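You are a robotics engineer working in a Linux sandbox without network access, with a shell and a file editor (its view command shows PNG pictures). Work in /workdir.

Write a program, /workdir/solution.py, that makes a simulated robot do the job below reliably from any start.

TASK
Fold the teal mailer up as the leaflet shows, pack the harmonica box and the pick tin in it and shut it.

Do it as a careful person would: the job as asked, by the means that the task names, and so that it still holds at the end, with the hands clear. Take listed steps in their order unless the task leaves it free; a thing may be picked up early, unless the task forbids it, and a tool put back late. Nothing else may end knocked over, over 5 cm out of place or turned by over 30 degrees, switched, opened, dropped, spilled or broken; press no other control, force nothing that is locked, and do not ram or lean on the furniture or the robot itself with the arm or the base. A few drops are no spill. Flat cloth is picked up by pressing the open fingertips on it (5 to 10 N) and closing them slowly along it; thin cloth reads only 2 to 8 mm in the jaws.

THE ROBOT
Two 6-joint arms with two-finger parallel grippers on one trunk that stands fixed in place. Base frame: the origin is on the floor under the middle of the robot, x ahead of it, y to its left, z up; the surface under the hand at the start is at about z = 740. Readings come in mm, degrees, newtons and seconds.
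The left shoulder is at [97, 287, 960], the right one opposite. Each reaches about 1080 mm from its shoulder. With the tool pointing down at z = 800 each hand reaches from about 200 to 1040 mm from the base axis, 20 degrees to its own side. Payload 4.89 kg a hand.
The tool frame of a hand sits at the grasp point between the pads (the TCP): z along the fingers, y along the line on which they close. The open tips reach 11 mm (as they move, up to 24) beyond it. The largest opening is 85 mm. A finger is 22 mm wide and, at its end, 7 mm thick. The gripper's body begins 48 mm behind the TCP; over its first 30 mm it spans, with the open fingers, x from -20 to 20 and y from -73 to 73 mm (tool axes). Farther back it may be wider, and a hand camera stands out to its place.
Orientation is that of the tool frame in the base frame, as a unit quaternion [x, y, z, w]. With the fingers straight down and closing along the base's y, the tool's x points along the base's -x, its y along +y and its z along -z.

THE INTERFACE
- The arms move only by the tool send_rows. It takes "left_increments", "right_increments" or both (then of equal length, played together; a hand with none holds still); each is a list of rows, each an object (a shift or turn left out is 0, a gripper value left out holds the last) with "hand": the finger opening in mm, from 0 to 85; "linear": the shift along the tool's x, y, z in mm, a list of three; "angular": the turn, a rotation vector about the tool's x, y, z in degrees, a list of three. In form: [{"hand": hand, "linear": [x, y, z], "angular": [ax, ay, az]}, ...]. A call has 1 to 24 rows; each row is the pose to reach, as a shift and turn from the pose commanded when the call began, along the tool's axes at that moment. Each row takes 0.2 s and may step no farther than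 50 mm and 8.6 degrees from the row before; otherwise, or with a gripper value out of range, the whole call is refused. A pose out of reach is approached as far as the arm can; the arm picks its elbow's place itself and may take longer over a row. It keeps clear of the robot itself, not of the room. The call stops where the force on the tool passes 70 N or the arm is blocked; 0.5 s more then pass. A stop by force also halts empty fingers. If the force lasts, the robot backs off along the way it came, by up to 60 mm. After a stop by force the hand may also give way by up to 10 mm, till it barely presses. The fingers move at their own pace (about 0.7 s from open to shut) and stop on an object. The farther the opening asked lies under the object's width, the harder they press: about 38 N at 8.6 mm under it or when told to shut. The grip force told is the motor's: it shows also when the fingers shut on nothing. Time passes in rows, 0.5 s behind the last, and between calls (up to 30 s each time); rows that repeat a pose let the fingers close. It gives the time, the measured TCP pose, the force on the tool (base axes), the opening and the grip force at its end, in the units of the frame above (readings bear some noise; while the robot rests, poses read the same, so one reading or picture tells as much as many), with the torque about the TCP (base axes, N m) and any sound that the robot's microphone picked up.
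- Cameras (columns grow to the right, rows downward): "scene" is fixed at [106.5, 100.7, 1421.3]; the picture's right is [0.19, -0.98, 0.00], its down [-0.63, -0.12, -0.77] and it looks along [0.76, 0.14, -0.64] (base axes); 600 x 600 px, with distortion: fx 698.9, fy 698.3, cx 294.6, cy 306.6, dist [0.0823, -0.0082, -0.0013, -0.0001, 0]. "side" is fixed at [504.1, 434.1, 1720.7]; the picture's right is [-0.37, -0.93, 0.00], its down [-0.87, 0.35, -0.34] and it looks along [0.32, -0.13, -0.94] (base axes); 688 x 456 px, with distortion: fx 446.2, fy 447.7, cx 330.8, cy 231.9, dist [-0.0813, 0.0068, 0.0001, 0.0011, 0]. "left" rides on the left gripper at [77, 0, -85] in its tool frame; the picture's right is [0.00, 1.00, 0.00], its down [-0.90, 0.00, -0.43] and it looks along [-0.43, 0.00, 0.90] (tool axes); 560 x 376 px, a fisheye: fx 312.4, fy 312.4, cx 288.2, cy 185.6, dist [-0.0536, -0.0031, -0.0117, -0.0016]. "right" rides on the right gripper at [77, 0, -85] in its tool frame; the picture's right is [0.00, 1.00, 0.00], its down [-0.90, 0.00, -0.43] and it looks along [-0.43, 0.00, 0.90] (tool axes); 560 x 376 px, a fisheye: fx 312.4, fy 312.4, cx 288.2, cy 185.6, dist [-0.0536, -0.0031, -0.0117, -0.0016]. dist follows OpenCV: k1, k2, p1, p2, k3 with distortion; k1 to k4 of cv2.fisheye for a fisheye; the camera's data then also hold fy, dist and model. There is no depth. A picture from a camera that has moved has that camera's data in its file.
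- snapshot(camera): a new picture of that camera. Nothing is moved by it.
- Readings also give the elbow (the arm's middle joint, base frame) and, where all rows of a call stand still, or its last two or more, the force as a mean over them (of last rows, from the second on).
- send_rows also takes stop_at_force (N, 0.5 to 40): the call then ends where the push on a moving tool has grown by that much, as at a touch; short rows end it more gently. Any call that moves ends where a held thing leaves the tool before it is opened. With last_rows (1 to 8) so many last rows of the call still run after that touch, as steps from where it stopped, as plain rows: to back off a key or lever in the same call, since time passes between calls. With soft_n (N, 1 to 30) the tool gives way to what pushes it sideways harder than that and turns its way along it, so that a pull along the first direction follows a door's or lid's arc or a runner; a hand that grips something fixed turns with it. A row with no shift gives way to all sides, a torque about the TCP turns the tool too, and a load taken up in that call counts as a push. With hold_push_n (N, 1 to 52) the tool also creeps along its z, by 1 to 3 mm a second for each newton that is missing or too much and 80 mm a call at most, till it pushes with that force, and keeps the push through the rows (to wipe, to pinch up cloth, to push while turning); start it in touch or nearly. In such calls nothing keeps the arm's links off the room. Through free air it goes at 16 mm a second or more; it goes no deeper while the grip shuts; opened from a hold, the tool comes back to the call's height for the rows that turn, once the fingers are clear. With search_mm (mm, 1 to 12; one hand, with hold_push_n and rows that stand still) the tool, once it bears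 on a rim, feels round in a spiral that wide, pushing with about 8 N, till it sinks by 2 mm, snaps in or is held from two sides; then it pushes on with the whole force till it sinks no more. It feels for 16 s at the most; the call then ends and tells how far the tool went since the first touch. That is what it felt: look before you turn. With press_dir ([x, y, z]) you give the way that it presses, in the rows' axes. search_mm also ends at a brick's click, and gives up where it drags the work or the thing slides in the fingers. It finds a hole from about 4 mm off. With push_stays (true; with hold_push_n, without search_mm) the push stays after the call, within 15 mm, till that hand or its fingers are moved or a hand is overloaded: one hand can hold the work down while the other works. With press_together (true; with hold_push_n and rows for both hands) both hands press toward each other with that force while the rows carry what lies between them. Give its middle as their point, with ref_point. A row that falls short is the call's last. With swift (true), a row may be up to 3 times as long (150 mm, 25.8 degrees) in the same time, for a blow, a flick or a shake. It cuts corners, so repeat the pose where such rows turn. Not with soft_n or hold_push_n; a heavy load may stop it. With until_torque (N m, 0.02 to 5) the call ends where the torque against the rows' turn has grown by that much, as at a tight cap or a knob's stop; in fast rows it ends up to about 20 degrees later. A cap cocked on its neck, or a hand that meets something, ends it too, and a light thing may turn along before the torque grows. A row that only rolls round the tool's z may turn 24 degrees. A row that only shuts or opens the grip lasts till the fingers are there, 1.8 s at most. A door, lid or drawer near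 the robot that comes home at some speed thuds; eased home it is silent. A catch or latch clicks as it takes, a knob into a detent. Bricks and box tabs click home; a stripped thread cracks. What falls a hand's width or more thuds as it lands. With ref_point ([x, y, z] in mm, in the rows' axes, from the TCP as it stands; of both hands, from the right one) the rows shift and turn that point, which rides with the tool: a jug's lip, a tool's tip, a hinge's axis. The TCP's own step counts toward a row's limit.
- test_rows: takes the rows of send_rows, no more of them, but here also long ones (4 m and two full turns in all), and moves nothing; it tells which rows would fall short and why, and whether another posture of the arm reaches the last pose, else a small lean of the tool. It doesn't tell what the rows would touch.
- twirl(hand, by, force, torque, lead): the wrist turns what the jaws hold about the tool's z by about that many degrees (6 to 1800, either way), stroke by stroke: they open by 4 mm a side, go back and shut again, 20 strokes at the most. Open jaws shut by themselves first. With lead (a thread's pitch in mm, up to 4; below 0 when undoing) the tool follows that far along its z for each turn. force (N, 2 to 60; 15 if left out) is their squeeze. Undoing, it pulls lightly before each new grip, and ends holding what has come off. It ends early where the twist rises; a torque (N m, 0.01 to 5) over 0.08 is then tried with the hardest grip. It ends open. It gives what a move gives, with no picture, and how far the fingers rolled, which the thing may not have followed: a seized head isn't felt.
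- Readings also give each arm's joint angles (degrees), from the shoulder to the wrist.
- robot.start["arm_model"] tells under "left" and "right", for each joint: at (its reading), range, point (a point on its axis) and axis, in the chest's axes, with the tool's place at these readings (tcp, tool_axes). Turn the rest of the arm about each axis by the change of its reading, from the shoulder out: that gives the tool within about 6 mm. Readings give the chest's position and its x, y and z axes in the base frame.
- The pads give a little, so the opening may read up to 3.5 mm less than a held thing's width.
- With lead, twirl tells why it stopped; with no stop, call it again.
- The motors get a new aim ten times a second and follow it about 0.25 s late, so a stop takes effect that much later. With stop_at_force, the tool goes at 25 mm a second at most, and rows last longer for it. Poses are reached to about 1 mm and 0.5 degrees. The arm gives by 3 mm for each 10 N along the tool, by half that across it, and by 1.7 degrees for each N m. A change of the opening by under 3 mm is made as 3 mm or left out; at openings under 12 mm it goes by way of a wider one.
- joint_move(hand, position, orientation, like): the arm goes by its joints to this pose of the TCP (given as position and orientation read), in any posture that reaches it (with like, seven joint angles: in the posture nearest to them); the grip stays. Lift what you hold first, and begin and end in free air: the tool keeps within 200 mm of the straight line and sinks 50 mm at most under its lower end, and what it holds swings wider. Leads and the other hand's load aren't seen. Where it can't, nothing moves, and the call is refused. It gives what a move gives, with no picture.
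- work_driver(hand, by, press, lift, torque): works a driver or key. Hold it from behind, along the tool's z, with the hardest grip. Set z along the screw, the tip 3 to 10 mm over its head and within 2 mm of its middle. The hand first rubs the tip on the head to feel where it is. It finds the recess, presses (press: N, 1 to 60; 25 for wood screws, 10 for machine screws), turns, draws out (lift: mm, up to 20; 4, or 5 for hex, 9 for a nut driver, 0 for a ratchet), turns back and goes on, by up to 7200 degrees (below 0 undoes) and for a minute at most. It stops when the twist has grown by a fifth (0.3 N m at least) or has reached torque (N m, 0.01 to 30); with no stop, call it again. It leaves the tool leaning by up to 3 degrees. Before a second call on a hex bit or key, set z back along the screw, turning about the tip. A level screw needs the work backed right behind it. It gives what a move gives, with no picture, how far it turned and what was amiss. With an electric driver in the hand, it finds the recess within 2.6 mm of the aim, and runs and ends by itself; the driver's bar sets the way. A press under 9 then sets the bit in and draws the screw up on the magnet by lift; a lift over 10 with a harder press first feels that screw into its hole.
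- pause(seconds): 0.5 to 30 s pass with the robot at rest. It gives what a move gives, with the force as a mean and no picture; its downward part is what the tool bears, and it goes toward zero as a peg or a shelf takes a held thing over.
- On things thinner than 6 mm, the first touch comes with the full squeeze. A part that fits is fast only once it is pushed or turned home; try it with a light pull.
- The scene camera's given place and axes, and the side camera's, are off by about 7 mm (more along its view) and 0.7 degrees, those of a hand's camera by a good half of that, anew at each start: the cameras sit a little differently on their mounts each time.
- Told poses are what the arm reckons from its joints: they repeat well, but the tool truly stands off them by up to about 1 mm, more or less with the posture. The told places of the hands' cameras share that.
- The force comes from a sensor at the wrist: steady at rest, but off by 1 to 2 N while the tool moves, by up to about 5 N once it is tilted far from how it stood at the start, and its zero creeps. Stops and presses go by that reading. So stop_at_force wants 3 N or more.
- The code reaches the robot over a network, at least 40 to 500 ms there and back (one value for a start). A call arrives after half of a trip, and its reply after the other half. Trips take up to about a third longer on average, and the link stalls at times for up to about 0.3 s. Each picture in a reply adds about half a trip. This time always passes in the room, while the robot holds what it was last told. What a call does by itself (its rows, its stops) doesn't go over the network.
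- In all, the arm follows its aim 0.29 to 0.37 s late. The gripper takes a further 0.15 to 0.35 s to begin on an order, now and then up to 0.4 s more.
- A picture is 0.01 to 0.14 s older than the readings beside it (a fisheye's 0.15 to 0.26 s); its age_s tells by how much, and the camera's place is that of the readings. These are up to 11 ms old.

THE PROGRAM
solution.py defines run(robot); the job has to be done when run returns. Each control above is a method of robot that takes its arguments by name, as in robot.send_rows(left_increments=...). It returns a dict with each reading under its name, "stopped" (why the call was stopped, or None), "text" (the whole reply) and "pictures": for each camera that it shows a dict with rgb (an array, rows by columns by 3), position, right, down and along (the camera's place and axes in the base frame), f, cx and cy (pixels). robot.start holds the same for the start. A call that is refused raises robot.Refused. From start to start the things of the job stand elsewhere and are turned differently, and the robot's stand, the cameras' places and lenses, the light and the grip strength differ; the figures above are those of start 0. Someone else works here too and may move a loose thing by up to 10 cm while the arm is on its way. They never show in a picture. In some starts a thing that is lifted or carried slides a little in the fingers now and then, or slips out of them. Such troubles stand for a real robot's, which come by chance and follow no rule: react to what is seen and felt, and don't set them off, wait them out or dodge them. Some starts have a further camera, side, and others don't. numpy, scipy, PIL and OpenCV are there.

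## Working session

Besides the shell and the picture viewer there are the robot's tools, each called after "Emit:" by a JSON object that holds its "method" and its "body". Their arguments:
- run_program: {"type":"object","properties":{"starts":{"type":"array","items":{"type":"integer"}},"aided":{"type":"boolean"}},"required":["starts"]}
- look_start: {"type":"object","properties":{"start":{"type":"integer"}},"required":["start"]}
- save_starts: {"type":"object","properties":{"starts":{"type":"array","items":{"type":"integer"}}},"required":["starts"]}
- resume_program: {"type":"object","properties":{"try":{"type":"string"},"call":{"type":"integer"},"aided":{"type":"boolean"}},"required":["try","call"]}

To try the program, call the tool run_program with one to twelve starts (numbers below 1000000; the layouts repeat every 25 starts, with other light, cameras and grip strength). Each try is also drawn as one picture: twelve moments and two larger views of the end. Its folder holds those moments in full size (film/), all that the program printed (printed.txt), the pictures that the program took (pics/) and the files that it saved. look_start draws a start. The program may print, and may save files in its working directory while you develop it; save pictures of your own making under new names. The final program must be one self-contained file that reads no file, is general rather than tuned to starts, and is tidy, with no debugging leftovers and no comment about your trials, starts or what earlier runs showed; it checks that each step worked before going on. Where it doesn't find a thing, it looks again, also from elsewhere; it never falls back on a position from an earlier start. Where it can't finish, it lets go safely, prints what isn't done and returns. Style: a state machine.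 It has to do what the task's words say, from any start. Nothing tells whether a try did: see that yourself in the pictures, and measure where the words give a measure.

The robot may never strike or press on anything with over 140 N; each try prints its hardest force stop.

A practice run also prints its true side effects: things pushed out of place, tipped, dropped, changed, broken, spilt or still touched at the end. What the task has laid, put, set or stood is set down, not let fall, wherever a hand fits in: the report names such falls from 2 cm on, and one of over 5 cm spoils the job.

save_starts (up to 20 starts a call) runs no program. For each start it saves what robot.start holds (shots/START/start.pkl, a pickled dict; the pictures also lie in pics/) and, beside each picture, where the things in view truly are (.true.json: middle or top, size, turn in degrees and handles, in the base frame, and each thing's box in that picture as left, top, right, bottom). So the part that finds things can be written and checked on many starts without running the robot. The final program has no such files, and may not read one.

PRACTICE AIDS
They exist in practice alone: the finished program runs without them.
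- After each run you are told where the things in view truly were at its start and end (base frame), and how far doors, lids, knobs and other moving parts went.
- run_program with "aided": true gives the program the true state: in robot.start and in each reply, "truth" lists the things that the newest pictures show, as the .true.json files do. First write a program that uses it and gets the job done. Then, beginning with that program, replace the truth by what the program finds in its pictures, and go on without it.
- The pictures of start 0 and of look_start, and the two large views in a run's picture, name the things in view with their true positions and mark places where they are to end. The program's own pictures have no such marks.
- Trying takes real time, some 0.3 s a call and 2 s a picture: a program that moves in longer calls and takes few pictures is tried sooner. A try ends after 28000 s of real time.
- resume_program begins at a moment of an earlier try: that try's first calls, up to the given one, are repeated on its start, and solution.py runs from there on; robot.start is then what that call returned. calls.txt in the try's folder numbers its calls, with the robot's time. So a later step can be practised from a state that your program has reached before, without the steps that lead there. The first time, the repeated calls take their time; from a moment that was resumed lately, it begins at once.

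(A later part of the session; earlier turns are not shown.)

View /workdir/tmp/m0.png

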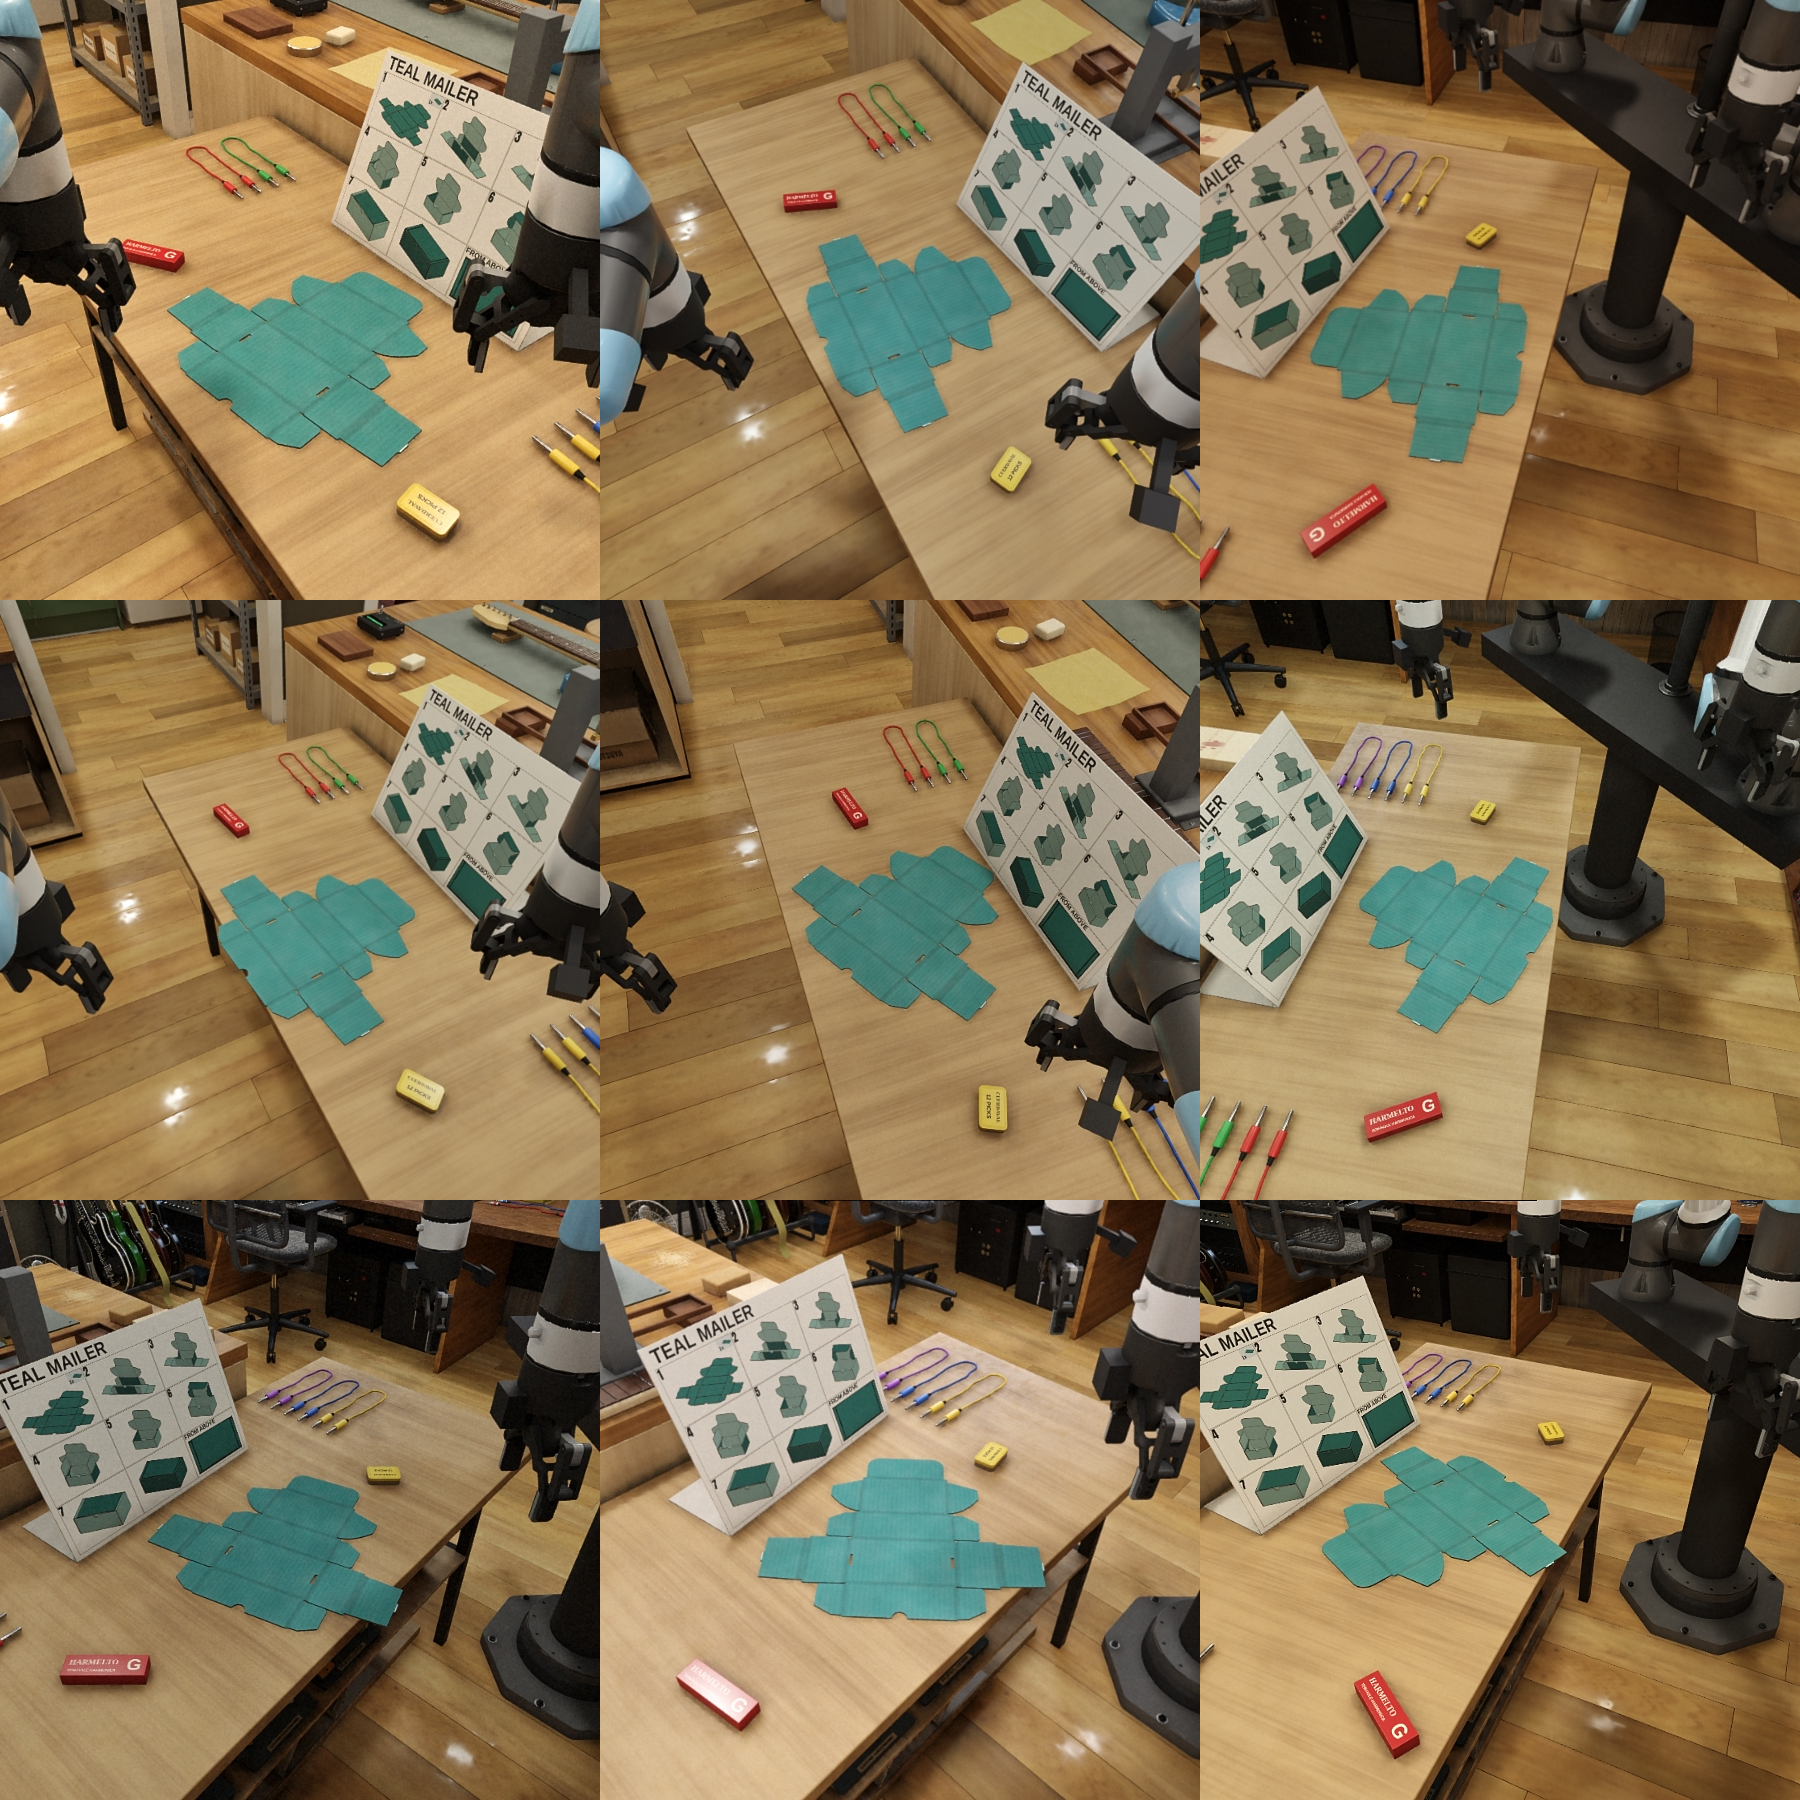

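```bash
cd /workdir; cat > tmp/parts.py <<'E'
import json,glob,pickle,numpy as np,collections
acc=collections.defaultdict(list)
names=collections.Counter()
for s in range(40):
    th={}
    for f in glob.glob(f'shots/{s}/pics/*.true.json'):
        for t in json.load(open(f))['things']: th[t['name']]=t
    for n in th: names[n]+=1
    m=th['teal mailer']; c=np.array(m['centre']); a=np.radians(m['yaw'])
    R=np.array([[np.cos(a),-np.sin(a),0],[np.sin(a),np.cos(a),0],[0,0,1]])
    for n,t in th.items():
        if 'moves' in t:
            acc[n].append(np.r_[R.T@(np.array(t['centre'])-c),R.T@(np.array(t['pivot'])-c),R.T@np.array(t['axis']),R.T@(np.array(t.get('handles',[c])[0])-c),t['shut_open']])
        if n.endswith('inside'): acc[n].append(R.T@(np.array(t['top'])-c))
np.set_printoptions(precision=1,suppress=True,linewidth=200)
for n,v in acc.items(): print(n,len(v),np.mean(v,0))
print(names)
E
python3 tmp/parts.py
python3 -c "
from PIL import Image
im=Image.open('shots/1/pics/000_scene.png').crop((350,50,600,360)).resize((1250,1550),Image.LANCZOS); im.save('tmp/a.png')"
```

```text
teal mailer inside 40 [-0.  4.  2.]
teal mailer front wall 14 [  0.1 -75.6   0.   -0.  -45.5   0.   -1.   -0.    0.    0.    0.    0.   90.    0. ]
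teal mailer right inner wall 33 [180.7   0.2   0.  151.1   0.1   0.    0.   -1.    0.  203.1   0.4   0.   90.    0. ]
teal mailer left front ear 9 [ -99.7  -74.3    0.   -80.   -76.6    0.     0.     1.     0.  -113.4  -70.3    0.    90.     0. ]
teal mailer right front ear 32 [ 99.4 -74.5   0.   79.8 -76.8   0.    0.   -1.    0.  113.4 -70.8   0.   90.    0. ]
teal mailer right wall top 31 [147.7   0.1   0.  144.3   0.1   0.    0.   -1.    0.    0.    0.    0.   90.    0. ]
teal mailer right outer wall 23 [113.8   0.1   0.   83.1   0.1   0.    0.   -1.    0.    0.    0.    0.   90.    0. ]
teal mailer left outer wall 2 [-114.    -0.1    0.   -83.8    0.     0.     0.     1.     0.     0.     0.     0.    90.     0. ]
teal mailer right back ear 19 [ 99.4  74.3   0.   79.7  76.8   0.    0.   -1.    0.  113.3  70.8   0.   90.    0. ]
teal mailer right lid wing 20 [ 93.5 149.9   0.   71.4 148.9   0.    0.   -1.    0.  115.4 158.2   0.   90.    0. ]
teal mailer tuck flap 11 [ -0.9 221.    0.   -0.8 194.    0.    1.    0.    0.   -0.8 240.    0.   90.    0. ]
teal mailer lid 7 [ -0.4 150.5   0.   -0.2 106.4   0.    1.    0.    0.    0.    0.    0.   90.    0. ]
teal mailer left inner wall 5 [-180.8    0.7    0.  -151.1    0.7    0.     0.     1.     0.  -203.1    0.6    0.    90.     0. ]
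teal mailer left wall top 4 [-148.1    0.9    0.  -144.1    0.4    0.     0.     1.     0.     0.     0.     0.    90.     0. ]
teal mailer left lid wing 2 [ -93.5  149.5    0.   -71.4  148.8    0.     0.     1.     0.  -115.6  158.3    0.    90.     0. ]
teal mailer left back ear 1 [ -99.6   74.7    0.   -79.3   76.2    0.     0.     1.     0.  -113.3   70.3    0.    90.     0. ]
Counter({'teal mailer': 40, 'harmonica box': 40, 'teal mailer inside': 40, 'pick tin': 40, 'yellow patch plug': 40, 'yellow patch lead': 40, 'blue patch plug': 40, 'blue patch lead': 35, 'teal mailer right inner wall': 33, 'teal mailer right front ear': 32, 'teal mailer right wall top': 31, 'teal mailer right outer wall': 23, 'purple patch plug': 23, 'teal mailer right lid wing': 20, 'teal mailer right back ear': 19, 'teal mailer front wall': 14, 'teal mailer tuck flap': 11, 'teal mailer left front ear': 9, 'purple patch lead': 7, 'teal mailer lid': 7, 'teal mailer left inner wall': 5, 'teal mailer left wall top': 4, 'teal mailer left outer wall': 2, 'teal mailer left lid wing': 2, 'teal mailer left back ear': 1})
```

View /workdir/tmp/a.png

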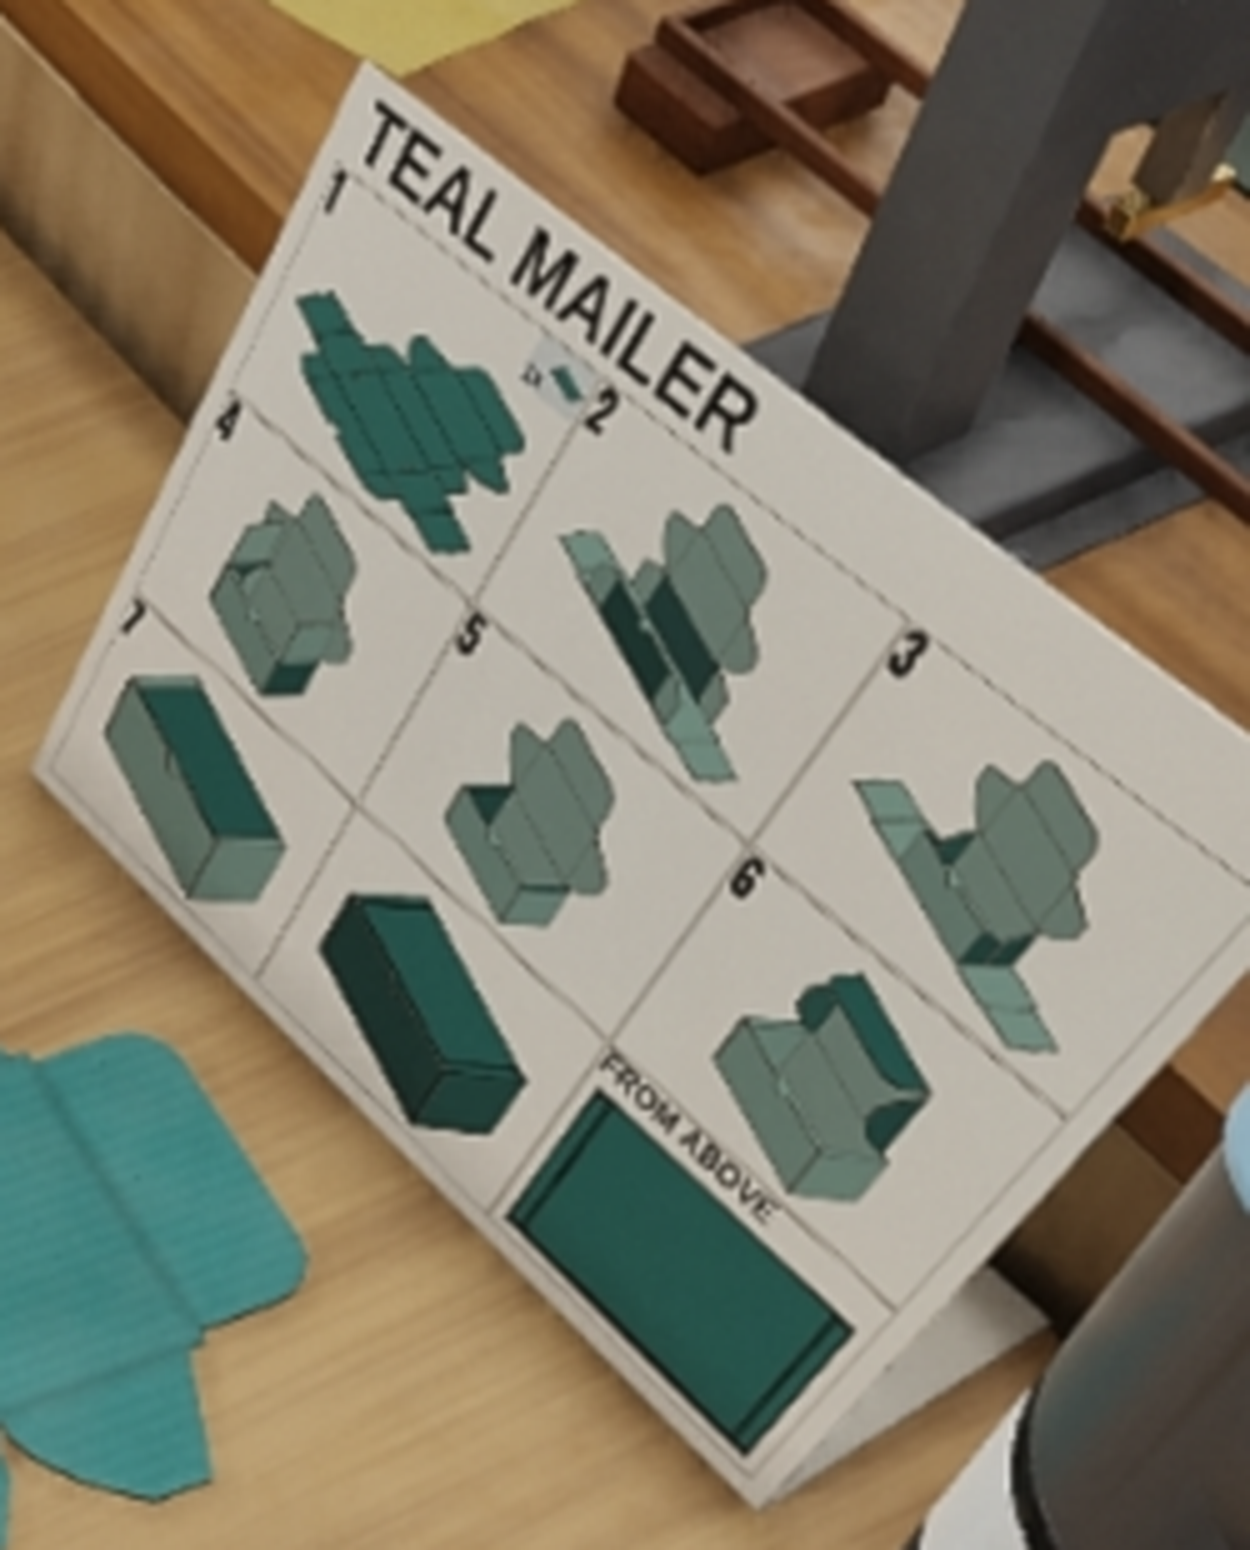

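```bash
cd /workdir; python3 --version; python3 -m pip list 2>/dev/null | head -50; which gcc g++ cc clang; python3 - <<'E'
import pickle,numpy as np
for s in (0,1,2,5):
    st=pickle.load(open(f'shots/{s}/start.pkl','rb'))
    for h in ('left','right'):
        m=st['arm_model'][h]; P=np.array(m['point']); print(s,h,m['at'],np.round(np.linalg.norm(np.diff(np.vstack([P,m['tcp']]),axis=0),axis=1),1), m['point'][0])
    for c,p in st['pictures'].items(): print('   ',c,p['position'],p['f'],p['rgb'].shape,p['model'])
E
```

```text
Python 3.13.15
0 left [-15.41, 5.41, 0.01, 109.23, 114.61, 89.98, -15.51] [138.    0.  444.7 392.  127.1 141.4 142.1] [60.0, 420.0, 0.0]
0 right [26.85, 20.95, 0.0, 85.09, 106.05, 90.0, 26.85] [138.    0.  444.7 392.  127.  141.4 142.1] [60.0, -420.0, 0.0]
    scene [ 106.5  100.7 1421.3] 698.9 (600, 600, 3) radial
    right [ 483.5  -16.1 1092. ] 312.4 (376, 560, 3) fisheye
    left [ 496.2  423.7 1061.5] 312.4 (376, 560, 3) fisheye
    side [ 504.1  434.1 1720.7] 446.2 (456, 688, 3) radial
1 left [-21.15, -0.87, 0.01, 107.87, 107.03, 90.0, -21.14] [138.    0.  444.8 392.  127.  141.4 142. ] [60.0, 420.0, 0.0]
1 right [29.21, 21.7, 0.0, 72.8, 94.49, 90.0, 29.19] [138.    0.  444.8 392.  127.  141.5 142. ] [60.0, -420.0, 0.0]
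    scene [ 318.3  178.5 1615.7] 565.0 (600, 600, 3) radial
    right [ 483.2   12.7 1167.4] 312.4 (376, 560, 3) fisheye
    left [ 468.5  462.8 1112.7] 312.4 (376, 560, 3) fisheye
    side [ 840.9  619.2 1727.2] 364.5 (456, 688, 3) radial
2 left [-30.86, -18.15, 0.01, 121.12, 103.04, 90.01, -30.83] [138.    0.  444.8 392.1 127.  141.3 142.1] [60.0, 420.0, 0.0]
2 right [28.51, 21.61, 0.0, 78.74, 100.34, 89.99, 28.49] [138.    0.  444.7 391.9 127.  141.5 142. ] [60.0, -420.0, 0.0]
    scene [1048.5  913.2 1520.2] 585.9 (600, 600, 3) radial
    right [ 483.2    4.1 1127.9] 312.4 (376, 560, 3) fisheye
    left [ 351.6  483.7 1117.9] 312.4 (376, 560, 3) fisheye
    side [ 582.3  453.9 1772.2] 503.1 (456, 688, 3) radial
5 left [-33.94, -20.53, 0.01, 120.96, 100.53, 90.01, -33.99] [138.    0.  444.8 392.  126.9 141.4 142.1] [60.0, 420.0, 0.0]
5 right [22.93, 28.06, 0.0, 77.58, 105.62, 89.95, 22.91] [138.    0.  444.7 392.1 126.9 141.4 142.1] [60.0, -420.0, 0.0]
    scene [1088.7  843.  1567. ] 531.6 (600, 600, 3) radial
    right [ 554.6  -32.7 1072.7] 312.4 (376, 560, 3) fisheye
    left [ 338.2  495.9 1129. ] 312.4 (376, 560, 3) fisheye
    side [ 549.1  515.8 1751. ] 531.2 (456, 688, 3) radialwhich: no gcc in (/usr/local/sbin:/usr/local/bin:/usr/sbin:/usr/bin:/sbin:/bin)
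which: no g++ in (/usr/local/sbin:/usr/local/bin:/usr/sbin:/usr/bin:/sbin:/bin)
which: no cc in (/usr/local/sbin:/usr/local/bin:/usr/sbin:/usr/bin:/sbin:/bin)
which: no clang in (/usr/local/sbin:/usr/local/bin:/usr/sbin:/usr/bin:/sbin:/bin)
```

```bash
cd /workdir; cat > tmp/ortho.py <<'E'
import pickle,numpy as np,cv2,sys
def project(p,P):
    d=np.asarray(P,float)-p['position']
    x=d@p['right'];y=d@p['down'];z=d@p['along']
    k=p['dist']
    if p['model']=='fisheye':
        r=np.hypot(x,y)+1e-9; t=np.arctan2(r,z); t2=t*t
        td=t*(1+k[0]*t2+k[1]*t2**2+k[2]*t2**3+k[3]*t2**4)
        u=x/r*td;v=y/r*td
    else:
        a=x/z;b=y/z;r2=a*a+b*b;f=1+k[0]*r2+k[1]*r2**2+k[4]*r2**3
        u=a*f+2*k[2]*a*b+k[3]*(r2+2*a*a); v=b*f+k[2]*(r2+2*b*b)+2*k[3]*a*b
    return np.stack([p['f']*u+p['cx'],p['fy']*v+p['cy']],-1)
if __name__=='__main__':
    ims=[]
    for s in [0,8,13,17]:
        st=pickle.load(open(f'shots/{s}/start.pkl','rb'))
        p=st['pictures']['side']
        xs=np.arange(1500,100,-1.6); ys=np.arange(950,-450,-1.6)
        X,Y=np.meshgrid(xs,ys,indexing='ij')
        uv=project(p,np.stack([X,Y,np.full_like(X,740)],-1)).astype(np.float32)
        im=cv2.remap(p['rgb'],uv[...,0],uv[...,1],cv2.INTER_CUBIC)
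        for x in range(200,1500,200):
            r=int((1500-x)/1.6); im[r,::4]=255; cv2.putText(im,str(x),(2,r),0,.5,(255,255,255))
        for y in range(-400,950,200):
            c=int((950-y)/1.6); im[::4,c]=255; cv2.putText(im,str(y),(c,14),0,.5,(255,255,255))
        ims.append(im)
    cv2.imwrite('tmp/a.png',np.vstack([np.hstack(ims[:2]),np.hstack(ims[2:])])[...,::-1])
E
python3 tmp/ortho.py
```

```text
(no output)
```

View /workdir/tmp/a.png

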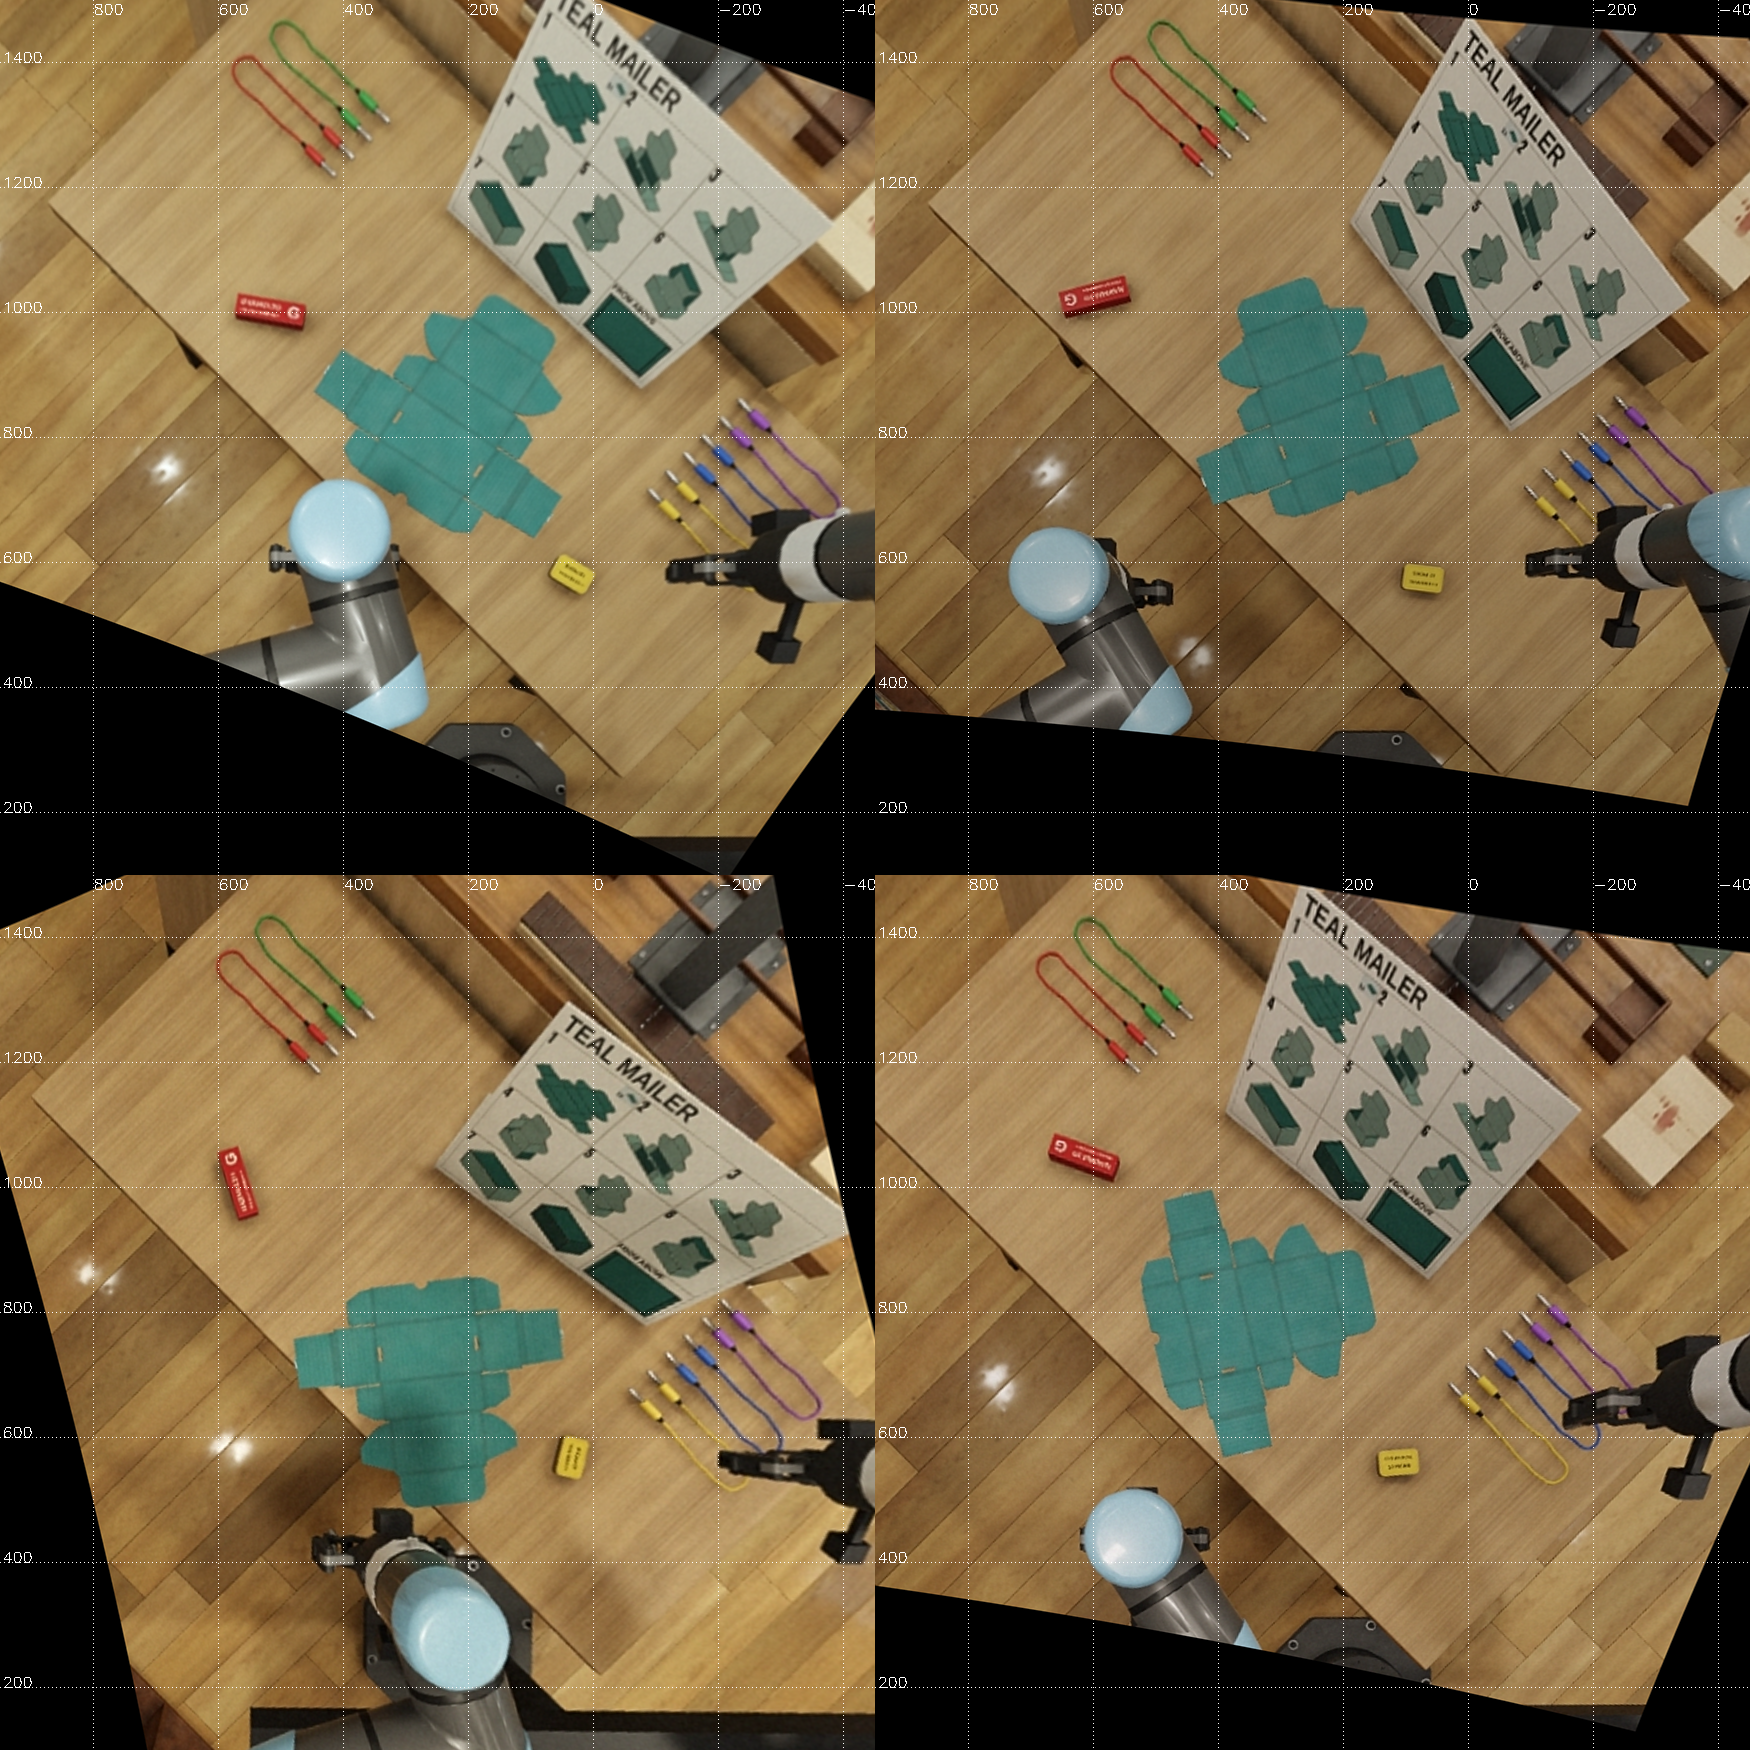

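```bash
mkdir -p /workdir/dev; cd /workdir/dev; cat > lib0.py <<'E'
import math, time, pickle
import numpy as np, cv2
from scipy.spatial.transform import Rotation as Rot
np.set_printoptions(precision=1,suppress=True,linewidth=200)
HANDS=('left','right')
Z=np.array([0,0,1.])
def V(*a): return np.array(a,float)
def unit(v):
    v=np.asarray(v,float); return v/np.linalg.norm(v)
def rot(axis,deg): return Rot.from_rotvec(unit(axis)*math.radians(deg)).as_matrix()
def T(R=np.eye(3),p=(0,0,0)):
    M=np.eye(4); M[:3,:3]=R; M[:3,3]=p; return M
def inv(M): return T(M[:3,:3].T,-M[:3,:3].T@M[:3,3])
def app(M,P): return np.asarray(P,float)@M[:3,:3].T+M[:3,3]
def rotvec(R): return np.degrees(Rot.from_matrix(R).as_rotvec())
def axes(z,x):
    z=unit(z); x=np.asarray(x,float); x=unit(x-z*(x@z)); return np.column_stack([x,np.cross(z,x),z])
def blend(A,B,t):
    return T(A[:3,:3]@Rot.from_rotvec(t*Rot.from_matrix(A[:3,:3].T@B[:3,:3]).as_rotvec()).as_matrix(),A[:3,3]*(1-t)+B[:3,3]*t)
def tipz(w): return -32.8+math.sqrt(57.5**2-(w/2-5.7)**2)
def project(p,P):
    d=np.asarray(P,float)-p['position']
    x=d@p['right'];y=d@p['down'];z=d@p['along']
    k=p['dist']
    if p['model']=='fisheye':
        r=np.hypot(x,y)+1e-9; t=np.arctan2(r,z); t2=t*t
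        td=t*(1+k[0]*t2+k[1]*t2**2+k[2]*t2**3+k[3]*t2**4)
        u=x/r*td;v=y/r*td
    else:
        a=x/z;b=y/z;r2=a*a+b*b;f=1+k[0]*r2+k[1]*r2**2+k[4]*r2**3
        u=a*f+2*k[2]*a*b+k[3]*(r2+2*a*a); v=b*f+k[2]*(r2+2*b*b)+2*k[3]*a*b
    return np.stack([p['f']*u+p['cx'],p['fy']*v+p['cy']],-1)
class Bot:
    def __init__(s,robot):
        s.r=robot; s.last=robot.start; s.truth={}
        s.cmd={h:s.pose(h) for h in HANDS}
        s.take(robot.start); s.n=0
    def pose(s,h):
        return T(Rot.from_quat(s.last[h+'_orientation']).as_matrix(),s.last[h+'_position'])
    def take(s,r):
        s.last={**s.last,**r}
        tr=r.get('truth')
        if tr:
            if isinstance(tr,dict): tr=tr.get('things',[])
            s.fresh={t['name']:t for t in tr}
            s.truth.update(s.fresh)
        return r
    def angles(s):
        return {n[12:]:t['now'] for n,t in s.fresh.items() if 'now' in t and abs(t['now'])>0.4}
    def box(s):
        m=s.truth['teal mailer']; return T(rot(Z,m['yaw']),(m['centre'][0],m['centre'][1],740))
    def snap(s,c):
        r=s.take(s.r.snapshot(camera=c)); return r['pictures'][c]
    def move(s,paths,grip=None,mm=45,deg=8,**kw):
        grip=grip or {}
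        n=max(len(v) for v in paths.values())
        paths={h:[s.cmd[h]]+list(v)+[v[-1]]*(n-len(v)) for h,v in paths.items()}
        rows={h:[] for h in paths}
        for i in range(n):
            k=1
            for h,v in paths.items():
                D=inv(v[i])@v[i+1]
                k=max(k,math.ceil(np.linalg.norm(D[:3,3])/mm),math.ceil(np.linalg.norm(rotvec(D[:3,:3]))/deg))
            for h,v in paths.items():
                rows[h]+=[blend(v[i],v[i+1],(j+1)/k) for j in range(k)]
        N=len(next(iter(rows.values())))
        for a in range(0,N,20):
            args={}
            for h in rows:
                out=[]
                for M in rows[h][a:a+20]:
                    D=inv(s.cmd[h])@M
                    row={'linear':[float(x) for x in D[:3,3]],'angular':[float(x) for x in rotvec(D[:3,:3])]}
                    if h in grip and a==0: row['hand']=float(grip[h])
                    out.append(row)
                args[h+'_increments']=out
            r=s.take(s.r.send_rows(**args,**kw))
            for h in rows: s.cmd[h]=rows[h][a:a+20][-1]
            if r['stopped']:
                print('stopped:',r['stopped'])
                for h in rows: s.cmd[h]=s.pose(h)
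                return r
        return r
    def rep(s,tag,h):
        B=s.box(); P=inv(B)@s.pose(h); C=inv(B)@s.cmd[h]
        print(tag,h,'t=%.1f'%s.last['clock'],'pos',P[:3,3],'err',P[:3,3]-C[:3,3],'F',B[:3,:3].T@s.last[h+'_force'],'w',s.last[h+'_opening'],s.angles())
def tool(B,tip,z,x,w=0,off=(0,0)):
    R=axes(z,x); return B@T(R,np.asarray(tip,float)-R@V(off[0],off[1],tipz(w)))
E
cat > e1.py <<'E'
def run(robot):
    b=Bot(robot); B=b.box()
    print(type(robot.start['truth']), dir(robot))
    t=time.time()
    R=axes((0,0,-1),(-1,0,0))
    Rd=rot((0,1,0),25.5)@R
    c=app(B,(0,70,0))
    r=b.move({'left':[T(Rd,c+V(0,0,330)-Rd@V(77,0,-85))]},{'left':85,'right':0})
    print(r['text']); print(r.keys(), list(r['pictures']), time.time()-t)
    for k in ((0,0),(120,0),(-120,0),(0,170),(80,150),(80,-60)):
        c=app(B,(k[0],k[1],0))
        r=b.move({'left':[T(Rd,c+V(0,0,190)-Rd@V(77,0,-85))]})
        print(r['stopped'],time.time()-t)
        if 'left' not in r['pictures']: b.snap('left')
    r=b.move({'left':[tool(B,(0,0,20),(0,0,-1),B[:3,:3].T@(-1,0,0))]},{'left':0})
    b.rep('above','left')
    r=b.move({'left':[tool(B,(0,0,-10),(0,0,-1),B[:3,:3].T@(-1,0,0))]},stop_at_force=5,mm=3)
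    print(r['text'])
    for i in range(4):
        r=b.move({'left':[b.cmd['left']@T(p=(0,0,1))]*3})
        b.rep('press','left')
    r=b.move({'left':[b.cmd['left']@T(p=(0,0,-50))]*2})
    b.rep('up','left')
    print(r['text'])
    print(time.time()-t)
E
cat lib0.py e1.py > ../solution.py
```

```text
(no output)
```

Emit:
{"method": "run_program", "body": {"starts": [0], "aided": true}}

```text
start 0: the program ran to its end; ended at 26 s after 20 calls; force stops 0; side effects: none; picture: runs/003_start0/film.png
truly, at the start (base frame, mm): teal mailer middle [787.0, 253.0, 741.0], turned -124.0 degrees; harmonica box middle [992.0, 518.0, 750.0], turned -100.0 degrees; teal mailer inside top [791.0, 251.0, 743.0], turned -124.0 degrees; pick tin middle [580.0, 46.0, 748.0], turned 59.0 degrees; yellow patch plug middle [689.0, -103.0, 747.0], turned -43.0 degrees; teal mailer front wall middle [725.0, 295.0, 741.0], turned to 0.0 degrees (shut 90.0, open 0.0); teal mailer right inner wall middle [687.0, 103.0, 741.0], turned to -0.0 degrees (shut 90.0, open 0.0); teal mailer left front ear middle [781.0, 378.0, 741.0], turned to -0.0 degrees (shut 90.0, open 0.0); yellow patch plug middle [717.0, -131.0, 747.0], turned -43.0 degrees; yellow patch lead middle [616.0, -205.0, 743.0]; teal mailer right front ear middle [670.0, 212.0, 741.0], turned to -0.0 degrees (shut 90.0, open 0.0); teal mailer right wall top middle [705.0, 130.0, 741.0], turned to -0.0 degrees (shut 90.0, open 0.0); blue patch plug middle [746.0, -159.0, 747.0], turned -43.0 degrees; teal mailer right outer wall middle [724.0, 159.0, 741.0], turned to -0.0 degrees (shut 90.0, open 0.0); teal mailer left outer wall middle [851.0, 348.0, 741.0], turned to -0.0 degrees (shut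 90.0, open 0.0); blue patch lead middle [673.0, -261.0, 743.0]
truly, at the end (base frame, mm): teal mailer middle [787.0, 253.0, 741.0], turned -124.0 degrees; harmonica box middle [992.0, 518.0, 750.0], turned -100.0 degrees; teal mailer inside top [791.0, 251.0, 743.0], turned -124.0 degrees; pick tin middle [580.0, 46.0, 748.0], turned 59.0 degrees; teal mailer left front ear middle [781.0, 378.0, 741.0], turned to -0.0 degrees (shut 90.0, open 0.0); teal mailer front wall middle [725.0, 295.0, 741.0], turned to 0.0 degrees (shut 90.0, open 0.0); teal mailer left outer wall middle [851.0, 348.0, 741.0], turned to -0.0 degrees (shut 90.0, open 0.0); teal mailer left wall top middle [870.0, 376.0, 741.0], turned to -0.0 degrees (shut 90.0, open 0.0); teal mailer left inner wall middle [888.0, 404.0, 741.0], turned to -0.0 degrees (shut 90.0, open 0.0); teal mailer right front ear middle [670.0, 212.0, 741.0], turned to -0.0 degrees (shut 90.0, open 0.0); teal mailer left back ear middle [905.0, 295.0, 741.0], turned to 0.0 degrees (shut 90.0, open 0.0); teal mailer back wall middle [851.0, 211.0, 741.0], turned to -0.0 degrees (shut 90.0, open 0.0); teal mailer right outer wall middle [724.0, 159.0, 741.0], turned to -0.0 degrees (shut 90.0, open 0.0); teal mailer right wall top middle [705.0, 130.0, 741.0], turned to -0.0 degrees (shut 90.0, open 0.0); teal mailer right back ear middle [794.0, 129.0, 741.0], turned to 0.0 degrees (shut 90.0, open 0.0); yellow patch plug middle [689.0, -103.0, 747.0], turned -43.0 degrees
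truly, parts that move: teal mailer front wall turns from 90 (shut) to 0 (open) degrees: 0 at the start, 0 to 0 on the way, 0 at the end; teal mailer right inner wall turns from 90 (shut) to 0 (open) degrees: -0 at the start, -0 to -0 on the way, -0 at the end; teal mailer left front ear turns from 90 (shut) to 0 (open) degrees: -0 at the start, -0 to -0 on the way, -0 at the end; teal mailer right front ear turns from 90 (shut) to 0 (open) degrees: -0 at the start, -0 to -0 on the way, -0 at the end; teal mailer right wall top turns from 90 (shut) to 0 (open) degrees: -0 at the start, -0 to -0 on the way, -0 at the end; teal mailer right outer wall turns from 90 (shut) to 0 (open) degrees: -0 at the start, -0 to -0 on the way, -0 at the end; teal mailer left outer wall turns from 90 (shut) to 0 (open) degrees: -0 at the start, -0 to -0 on the way, -0 at the end; teal mailer back wall turns from 90 (shut) to 0 (open) degrees: -0 at the start, -0 to -0 on the way, -0 at the end
.82072687149048
None 39.82021379470825
None 46.36154651641846
None 55.345738649368286
above left t=16.8 pos [ -82.  -154.    36.7] err [ -82.  -154.    -7.7] F [ 0.7  0.1 -0.1] w 0.0 {}
stopped: stopped in row 7 (left hand): the force on the tool changed by as much as was asked; the commanded pose now lies on the row's line, as far along as the tool got
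clock: 18.8
left_position: [706.4, 406.5, 764.3]
left_orientation: [0.001, 0.999, 0.0, 0.035]
left_force: [0.1, -0.1, 0.7]
left_moment: [-0.02, 0.0, 0.02]
left_opening: 0.0
left_finger_force: 19.9
left_joint angles: [-11.0, 37.7, 0.0, 101.7, 143.3, 89.3, -11.1]
left_elbow: [316.9, 463.1, 1295.9]
right_position: [560.6, -16.4, 1006.8]
right_orientation: [0.0, 1.0, 0.0, 0.0]
right_force: [0.0, -0.7, -0.2]
right_moment: [0.08, 0.02, 0.03]
right_opening: 85.1
right_finger_force: 0.1
right_joint angles: [26.8, 21.0, 0.0, 85.1, 106.0, 90.0, 26.8]
right_elbow: [192.2, -345.2, 1357.1]
left joints allow a turn about the tool's z of: [160.0, -180.0]
chest position: [-0.1, 0.1, 960.1]
chest axes: [[1.0, 0.0, 0.0], [0.0, 1.0, 0.0], [0.0, 0.0, 1.0]]
stopped in row 7 (left hand): the force on the tool changed by as much as was asked; the commanded pose now lies on the row's line, as far along as the tool got
press left t=20.3 pos [ -82.2 -152.7   24.3] err [ 0.  -0.1  1. ] F [-0.1 -0.1  2.9] w 0.0 {}
press left t=21.8 pos [ -82.2 -152.7   24.2] err [ 0.1 -0.1  1.9] F [ 0.3 -0.9  5. ] w 0.0 {}
press left t=23.3 pos [ -82.2 -152.7   24.2] err [ 0.1 -0.2  2.9] F [ 0.9 -1.5  7.1] w 0.0 {}
press left t=24.8 pos [ -82.2 -152.7   24.2] err [ 0.2 -0.2  3.9] F [ 1.1 -1.9  9.4] w 0.0 {}
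up left t=26.3 pos [ -80.7 -155.6   69.8] err [-0.3 -0.3 -0.4] F [-0.4 -0.1 -0.4] w 0.0 {}
clock: 26.3
left_position: [703.1, 406.9, 809.8]
left_orientation: [0.001, 0.999, 0.001, 0.036]
left_force: [0.1, 0.4, -0.4]
left_moment: [-0.07, 0.01, 0.0]
left_opening: 0.0
left_finger_force: 20.1
left_joint angles: [-11.1, 32.8, 0.0, 101.3, 138.1, 89.3, -11.2]
left_elbow: [287.0, 458.0, 1317.0]
right_position: [560.6, -16.4, 1006.8]
right_orientation: [0.0, 1.0, 0.0, 0.0]
right_force: [-0.3, -0.2, 0.0]
right_moment: [0.03, -0.02, -0.02]
right_opening: 85.1
right_finger_force: 0.1
right_joint angles: [26.8, 21.0, 0.0, 85.1, 106.0, 90.0, 26.8]
right_elbow: [192.2, -345.2, 1357.1]
left joints allow a turn about the tool's z of: [160.0, -180.0]
chest position: [-0.1, 0.1, 960.1]
chest axes: [[1.0, 0.0, 0.0], [0.0, 1.0, 0.0], [0.0, 0.0, 1.0]]
94.06043434143066
```

```bash
ls -la /workdir /workdir/*/ | head -60
```

```text
/workdir:
total 40
drwxr-xr-x  8 agent agent 4096 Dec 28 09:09 .
drwxr-xr-x 22 root  root  4096 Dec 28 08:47 ..
drwxr-xr-x  2 agent agent 4096 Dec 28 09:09 dev
drwxr-xr-x  2 agent agent 4096 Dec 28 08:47 pics
drwxr-xr-x  3 agent agent 4096 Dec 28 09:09 runs
drwxr-xr-x 42 agent agent 4096 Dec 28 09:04 shots
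-rw-r--r--  1 agent agent 5043 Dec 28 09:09 solution.py
drwxr-xr-x  3 agent agent 4096 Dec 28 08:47 start0
drwxr-xr-x  2 agent agent 4096 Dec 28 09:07 tmp

/workdir/dev/:
total 16
drwxr-xr-x 2 agent agent 4096 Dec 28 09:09 .
drwxr-xr-x 8 agent agent 4096 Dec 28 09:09 ..
-rw-r--r-- 1 agent agent 1060 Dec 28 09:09 e1.py
-rw-r--r-- 1 agent agent 3983 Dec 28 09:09 lib0.py

/workdir/pics/:
total 8
drwxr-xr-x 2 agent agent 4096 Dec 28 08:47 .
drwxr-xr-x 8 agent agent 4096 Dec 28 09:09 ..

/workdir/runs/:
total 12
drwxr-xr-x 3 agent agent 4096 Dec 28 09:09 .
drwxr-xr-x 8 agent agent 4096 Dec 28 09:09 ..
drwxr-xr-x 4 agent agent 4096 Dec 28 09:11 003_start0

/workdir/shots/:
total 168
drwxr-xr-x 42 agent agent 4096 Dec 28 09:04 .
drwxr-xr-x  8 agent agent 4096 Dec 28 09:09 ..
drwxr-xr-x  3 agent agent 4096 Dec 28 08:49 0
drwxr-xr-x  3 agent agent 4096 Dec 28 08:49 1
drwxr-xr-x  3 agent agent 4096 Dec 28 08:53 10
drwxr-xr-x  3 agent agent 4096 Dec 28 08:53 11
drwxr-xr-x  3 agent agent 4096 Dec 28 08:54 12
drwxr-xr-x  3 agent agent 4096 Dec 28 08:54 13
drwxr-xr-x  3 agent agent 4096 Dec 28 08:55 14
drwxr-xr-x  3 agent agent 4096 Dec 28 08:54 15
drwxr-xr-x  3 agent agent 4096 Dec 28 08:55 16
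drwxr-xr-x  3 agent agent 4096 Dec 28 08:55 17
drwxr-xr-x  3 agent agent 4096 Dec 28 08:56 18
drwxr-xr-x  3 agent agent 4096 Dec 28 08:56 19
drwxr-xr-x  3 agent agent 4096 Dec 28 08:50 2
drwxr-xr-x  3 agent agent 4096 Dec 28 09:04 20
drwxr-xr-x  3 agent agent 4096 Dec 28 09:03 21
drwxr-xr-x  3 agent agent 4096 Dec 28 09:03 22
drwxr-xr-x  3 agent agent 4096 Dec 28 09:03 23
drwxr-xr-x  3 agent agent 4096 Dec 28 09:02 24
drwxr-xr-x  3 agent agent 4096 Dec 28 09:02 25
drwxr-xr-x  3 agent agent 4096 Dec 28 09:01 26
drwxr-xr-x  3 agent agent 4096 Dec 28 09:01 27
drwxr-xr-x  3 agent agent 4096 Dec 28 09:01 28
drwxr-xr-x  3 agent agent 4096 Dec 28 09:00 29
drwxr-xr-x  3 agent agent 4096 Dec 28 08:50 3
drwxr-xr-x  3 agent agent 4096 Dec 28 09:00 30
drwxr-xr-x  3 agent agent 4096 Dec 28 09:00 31
```

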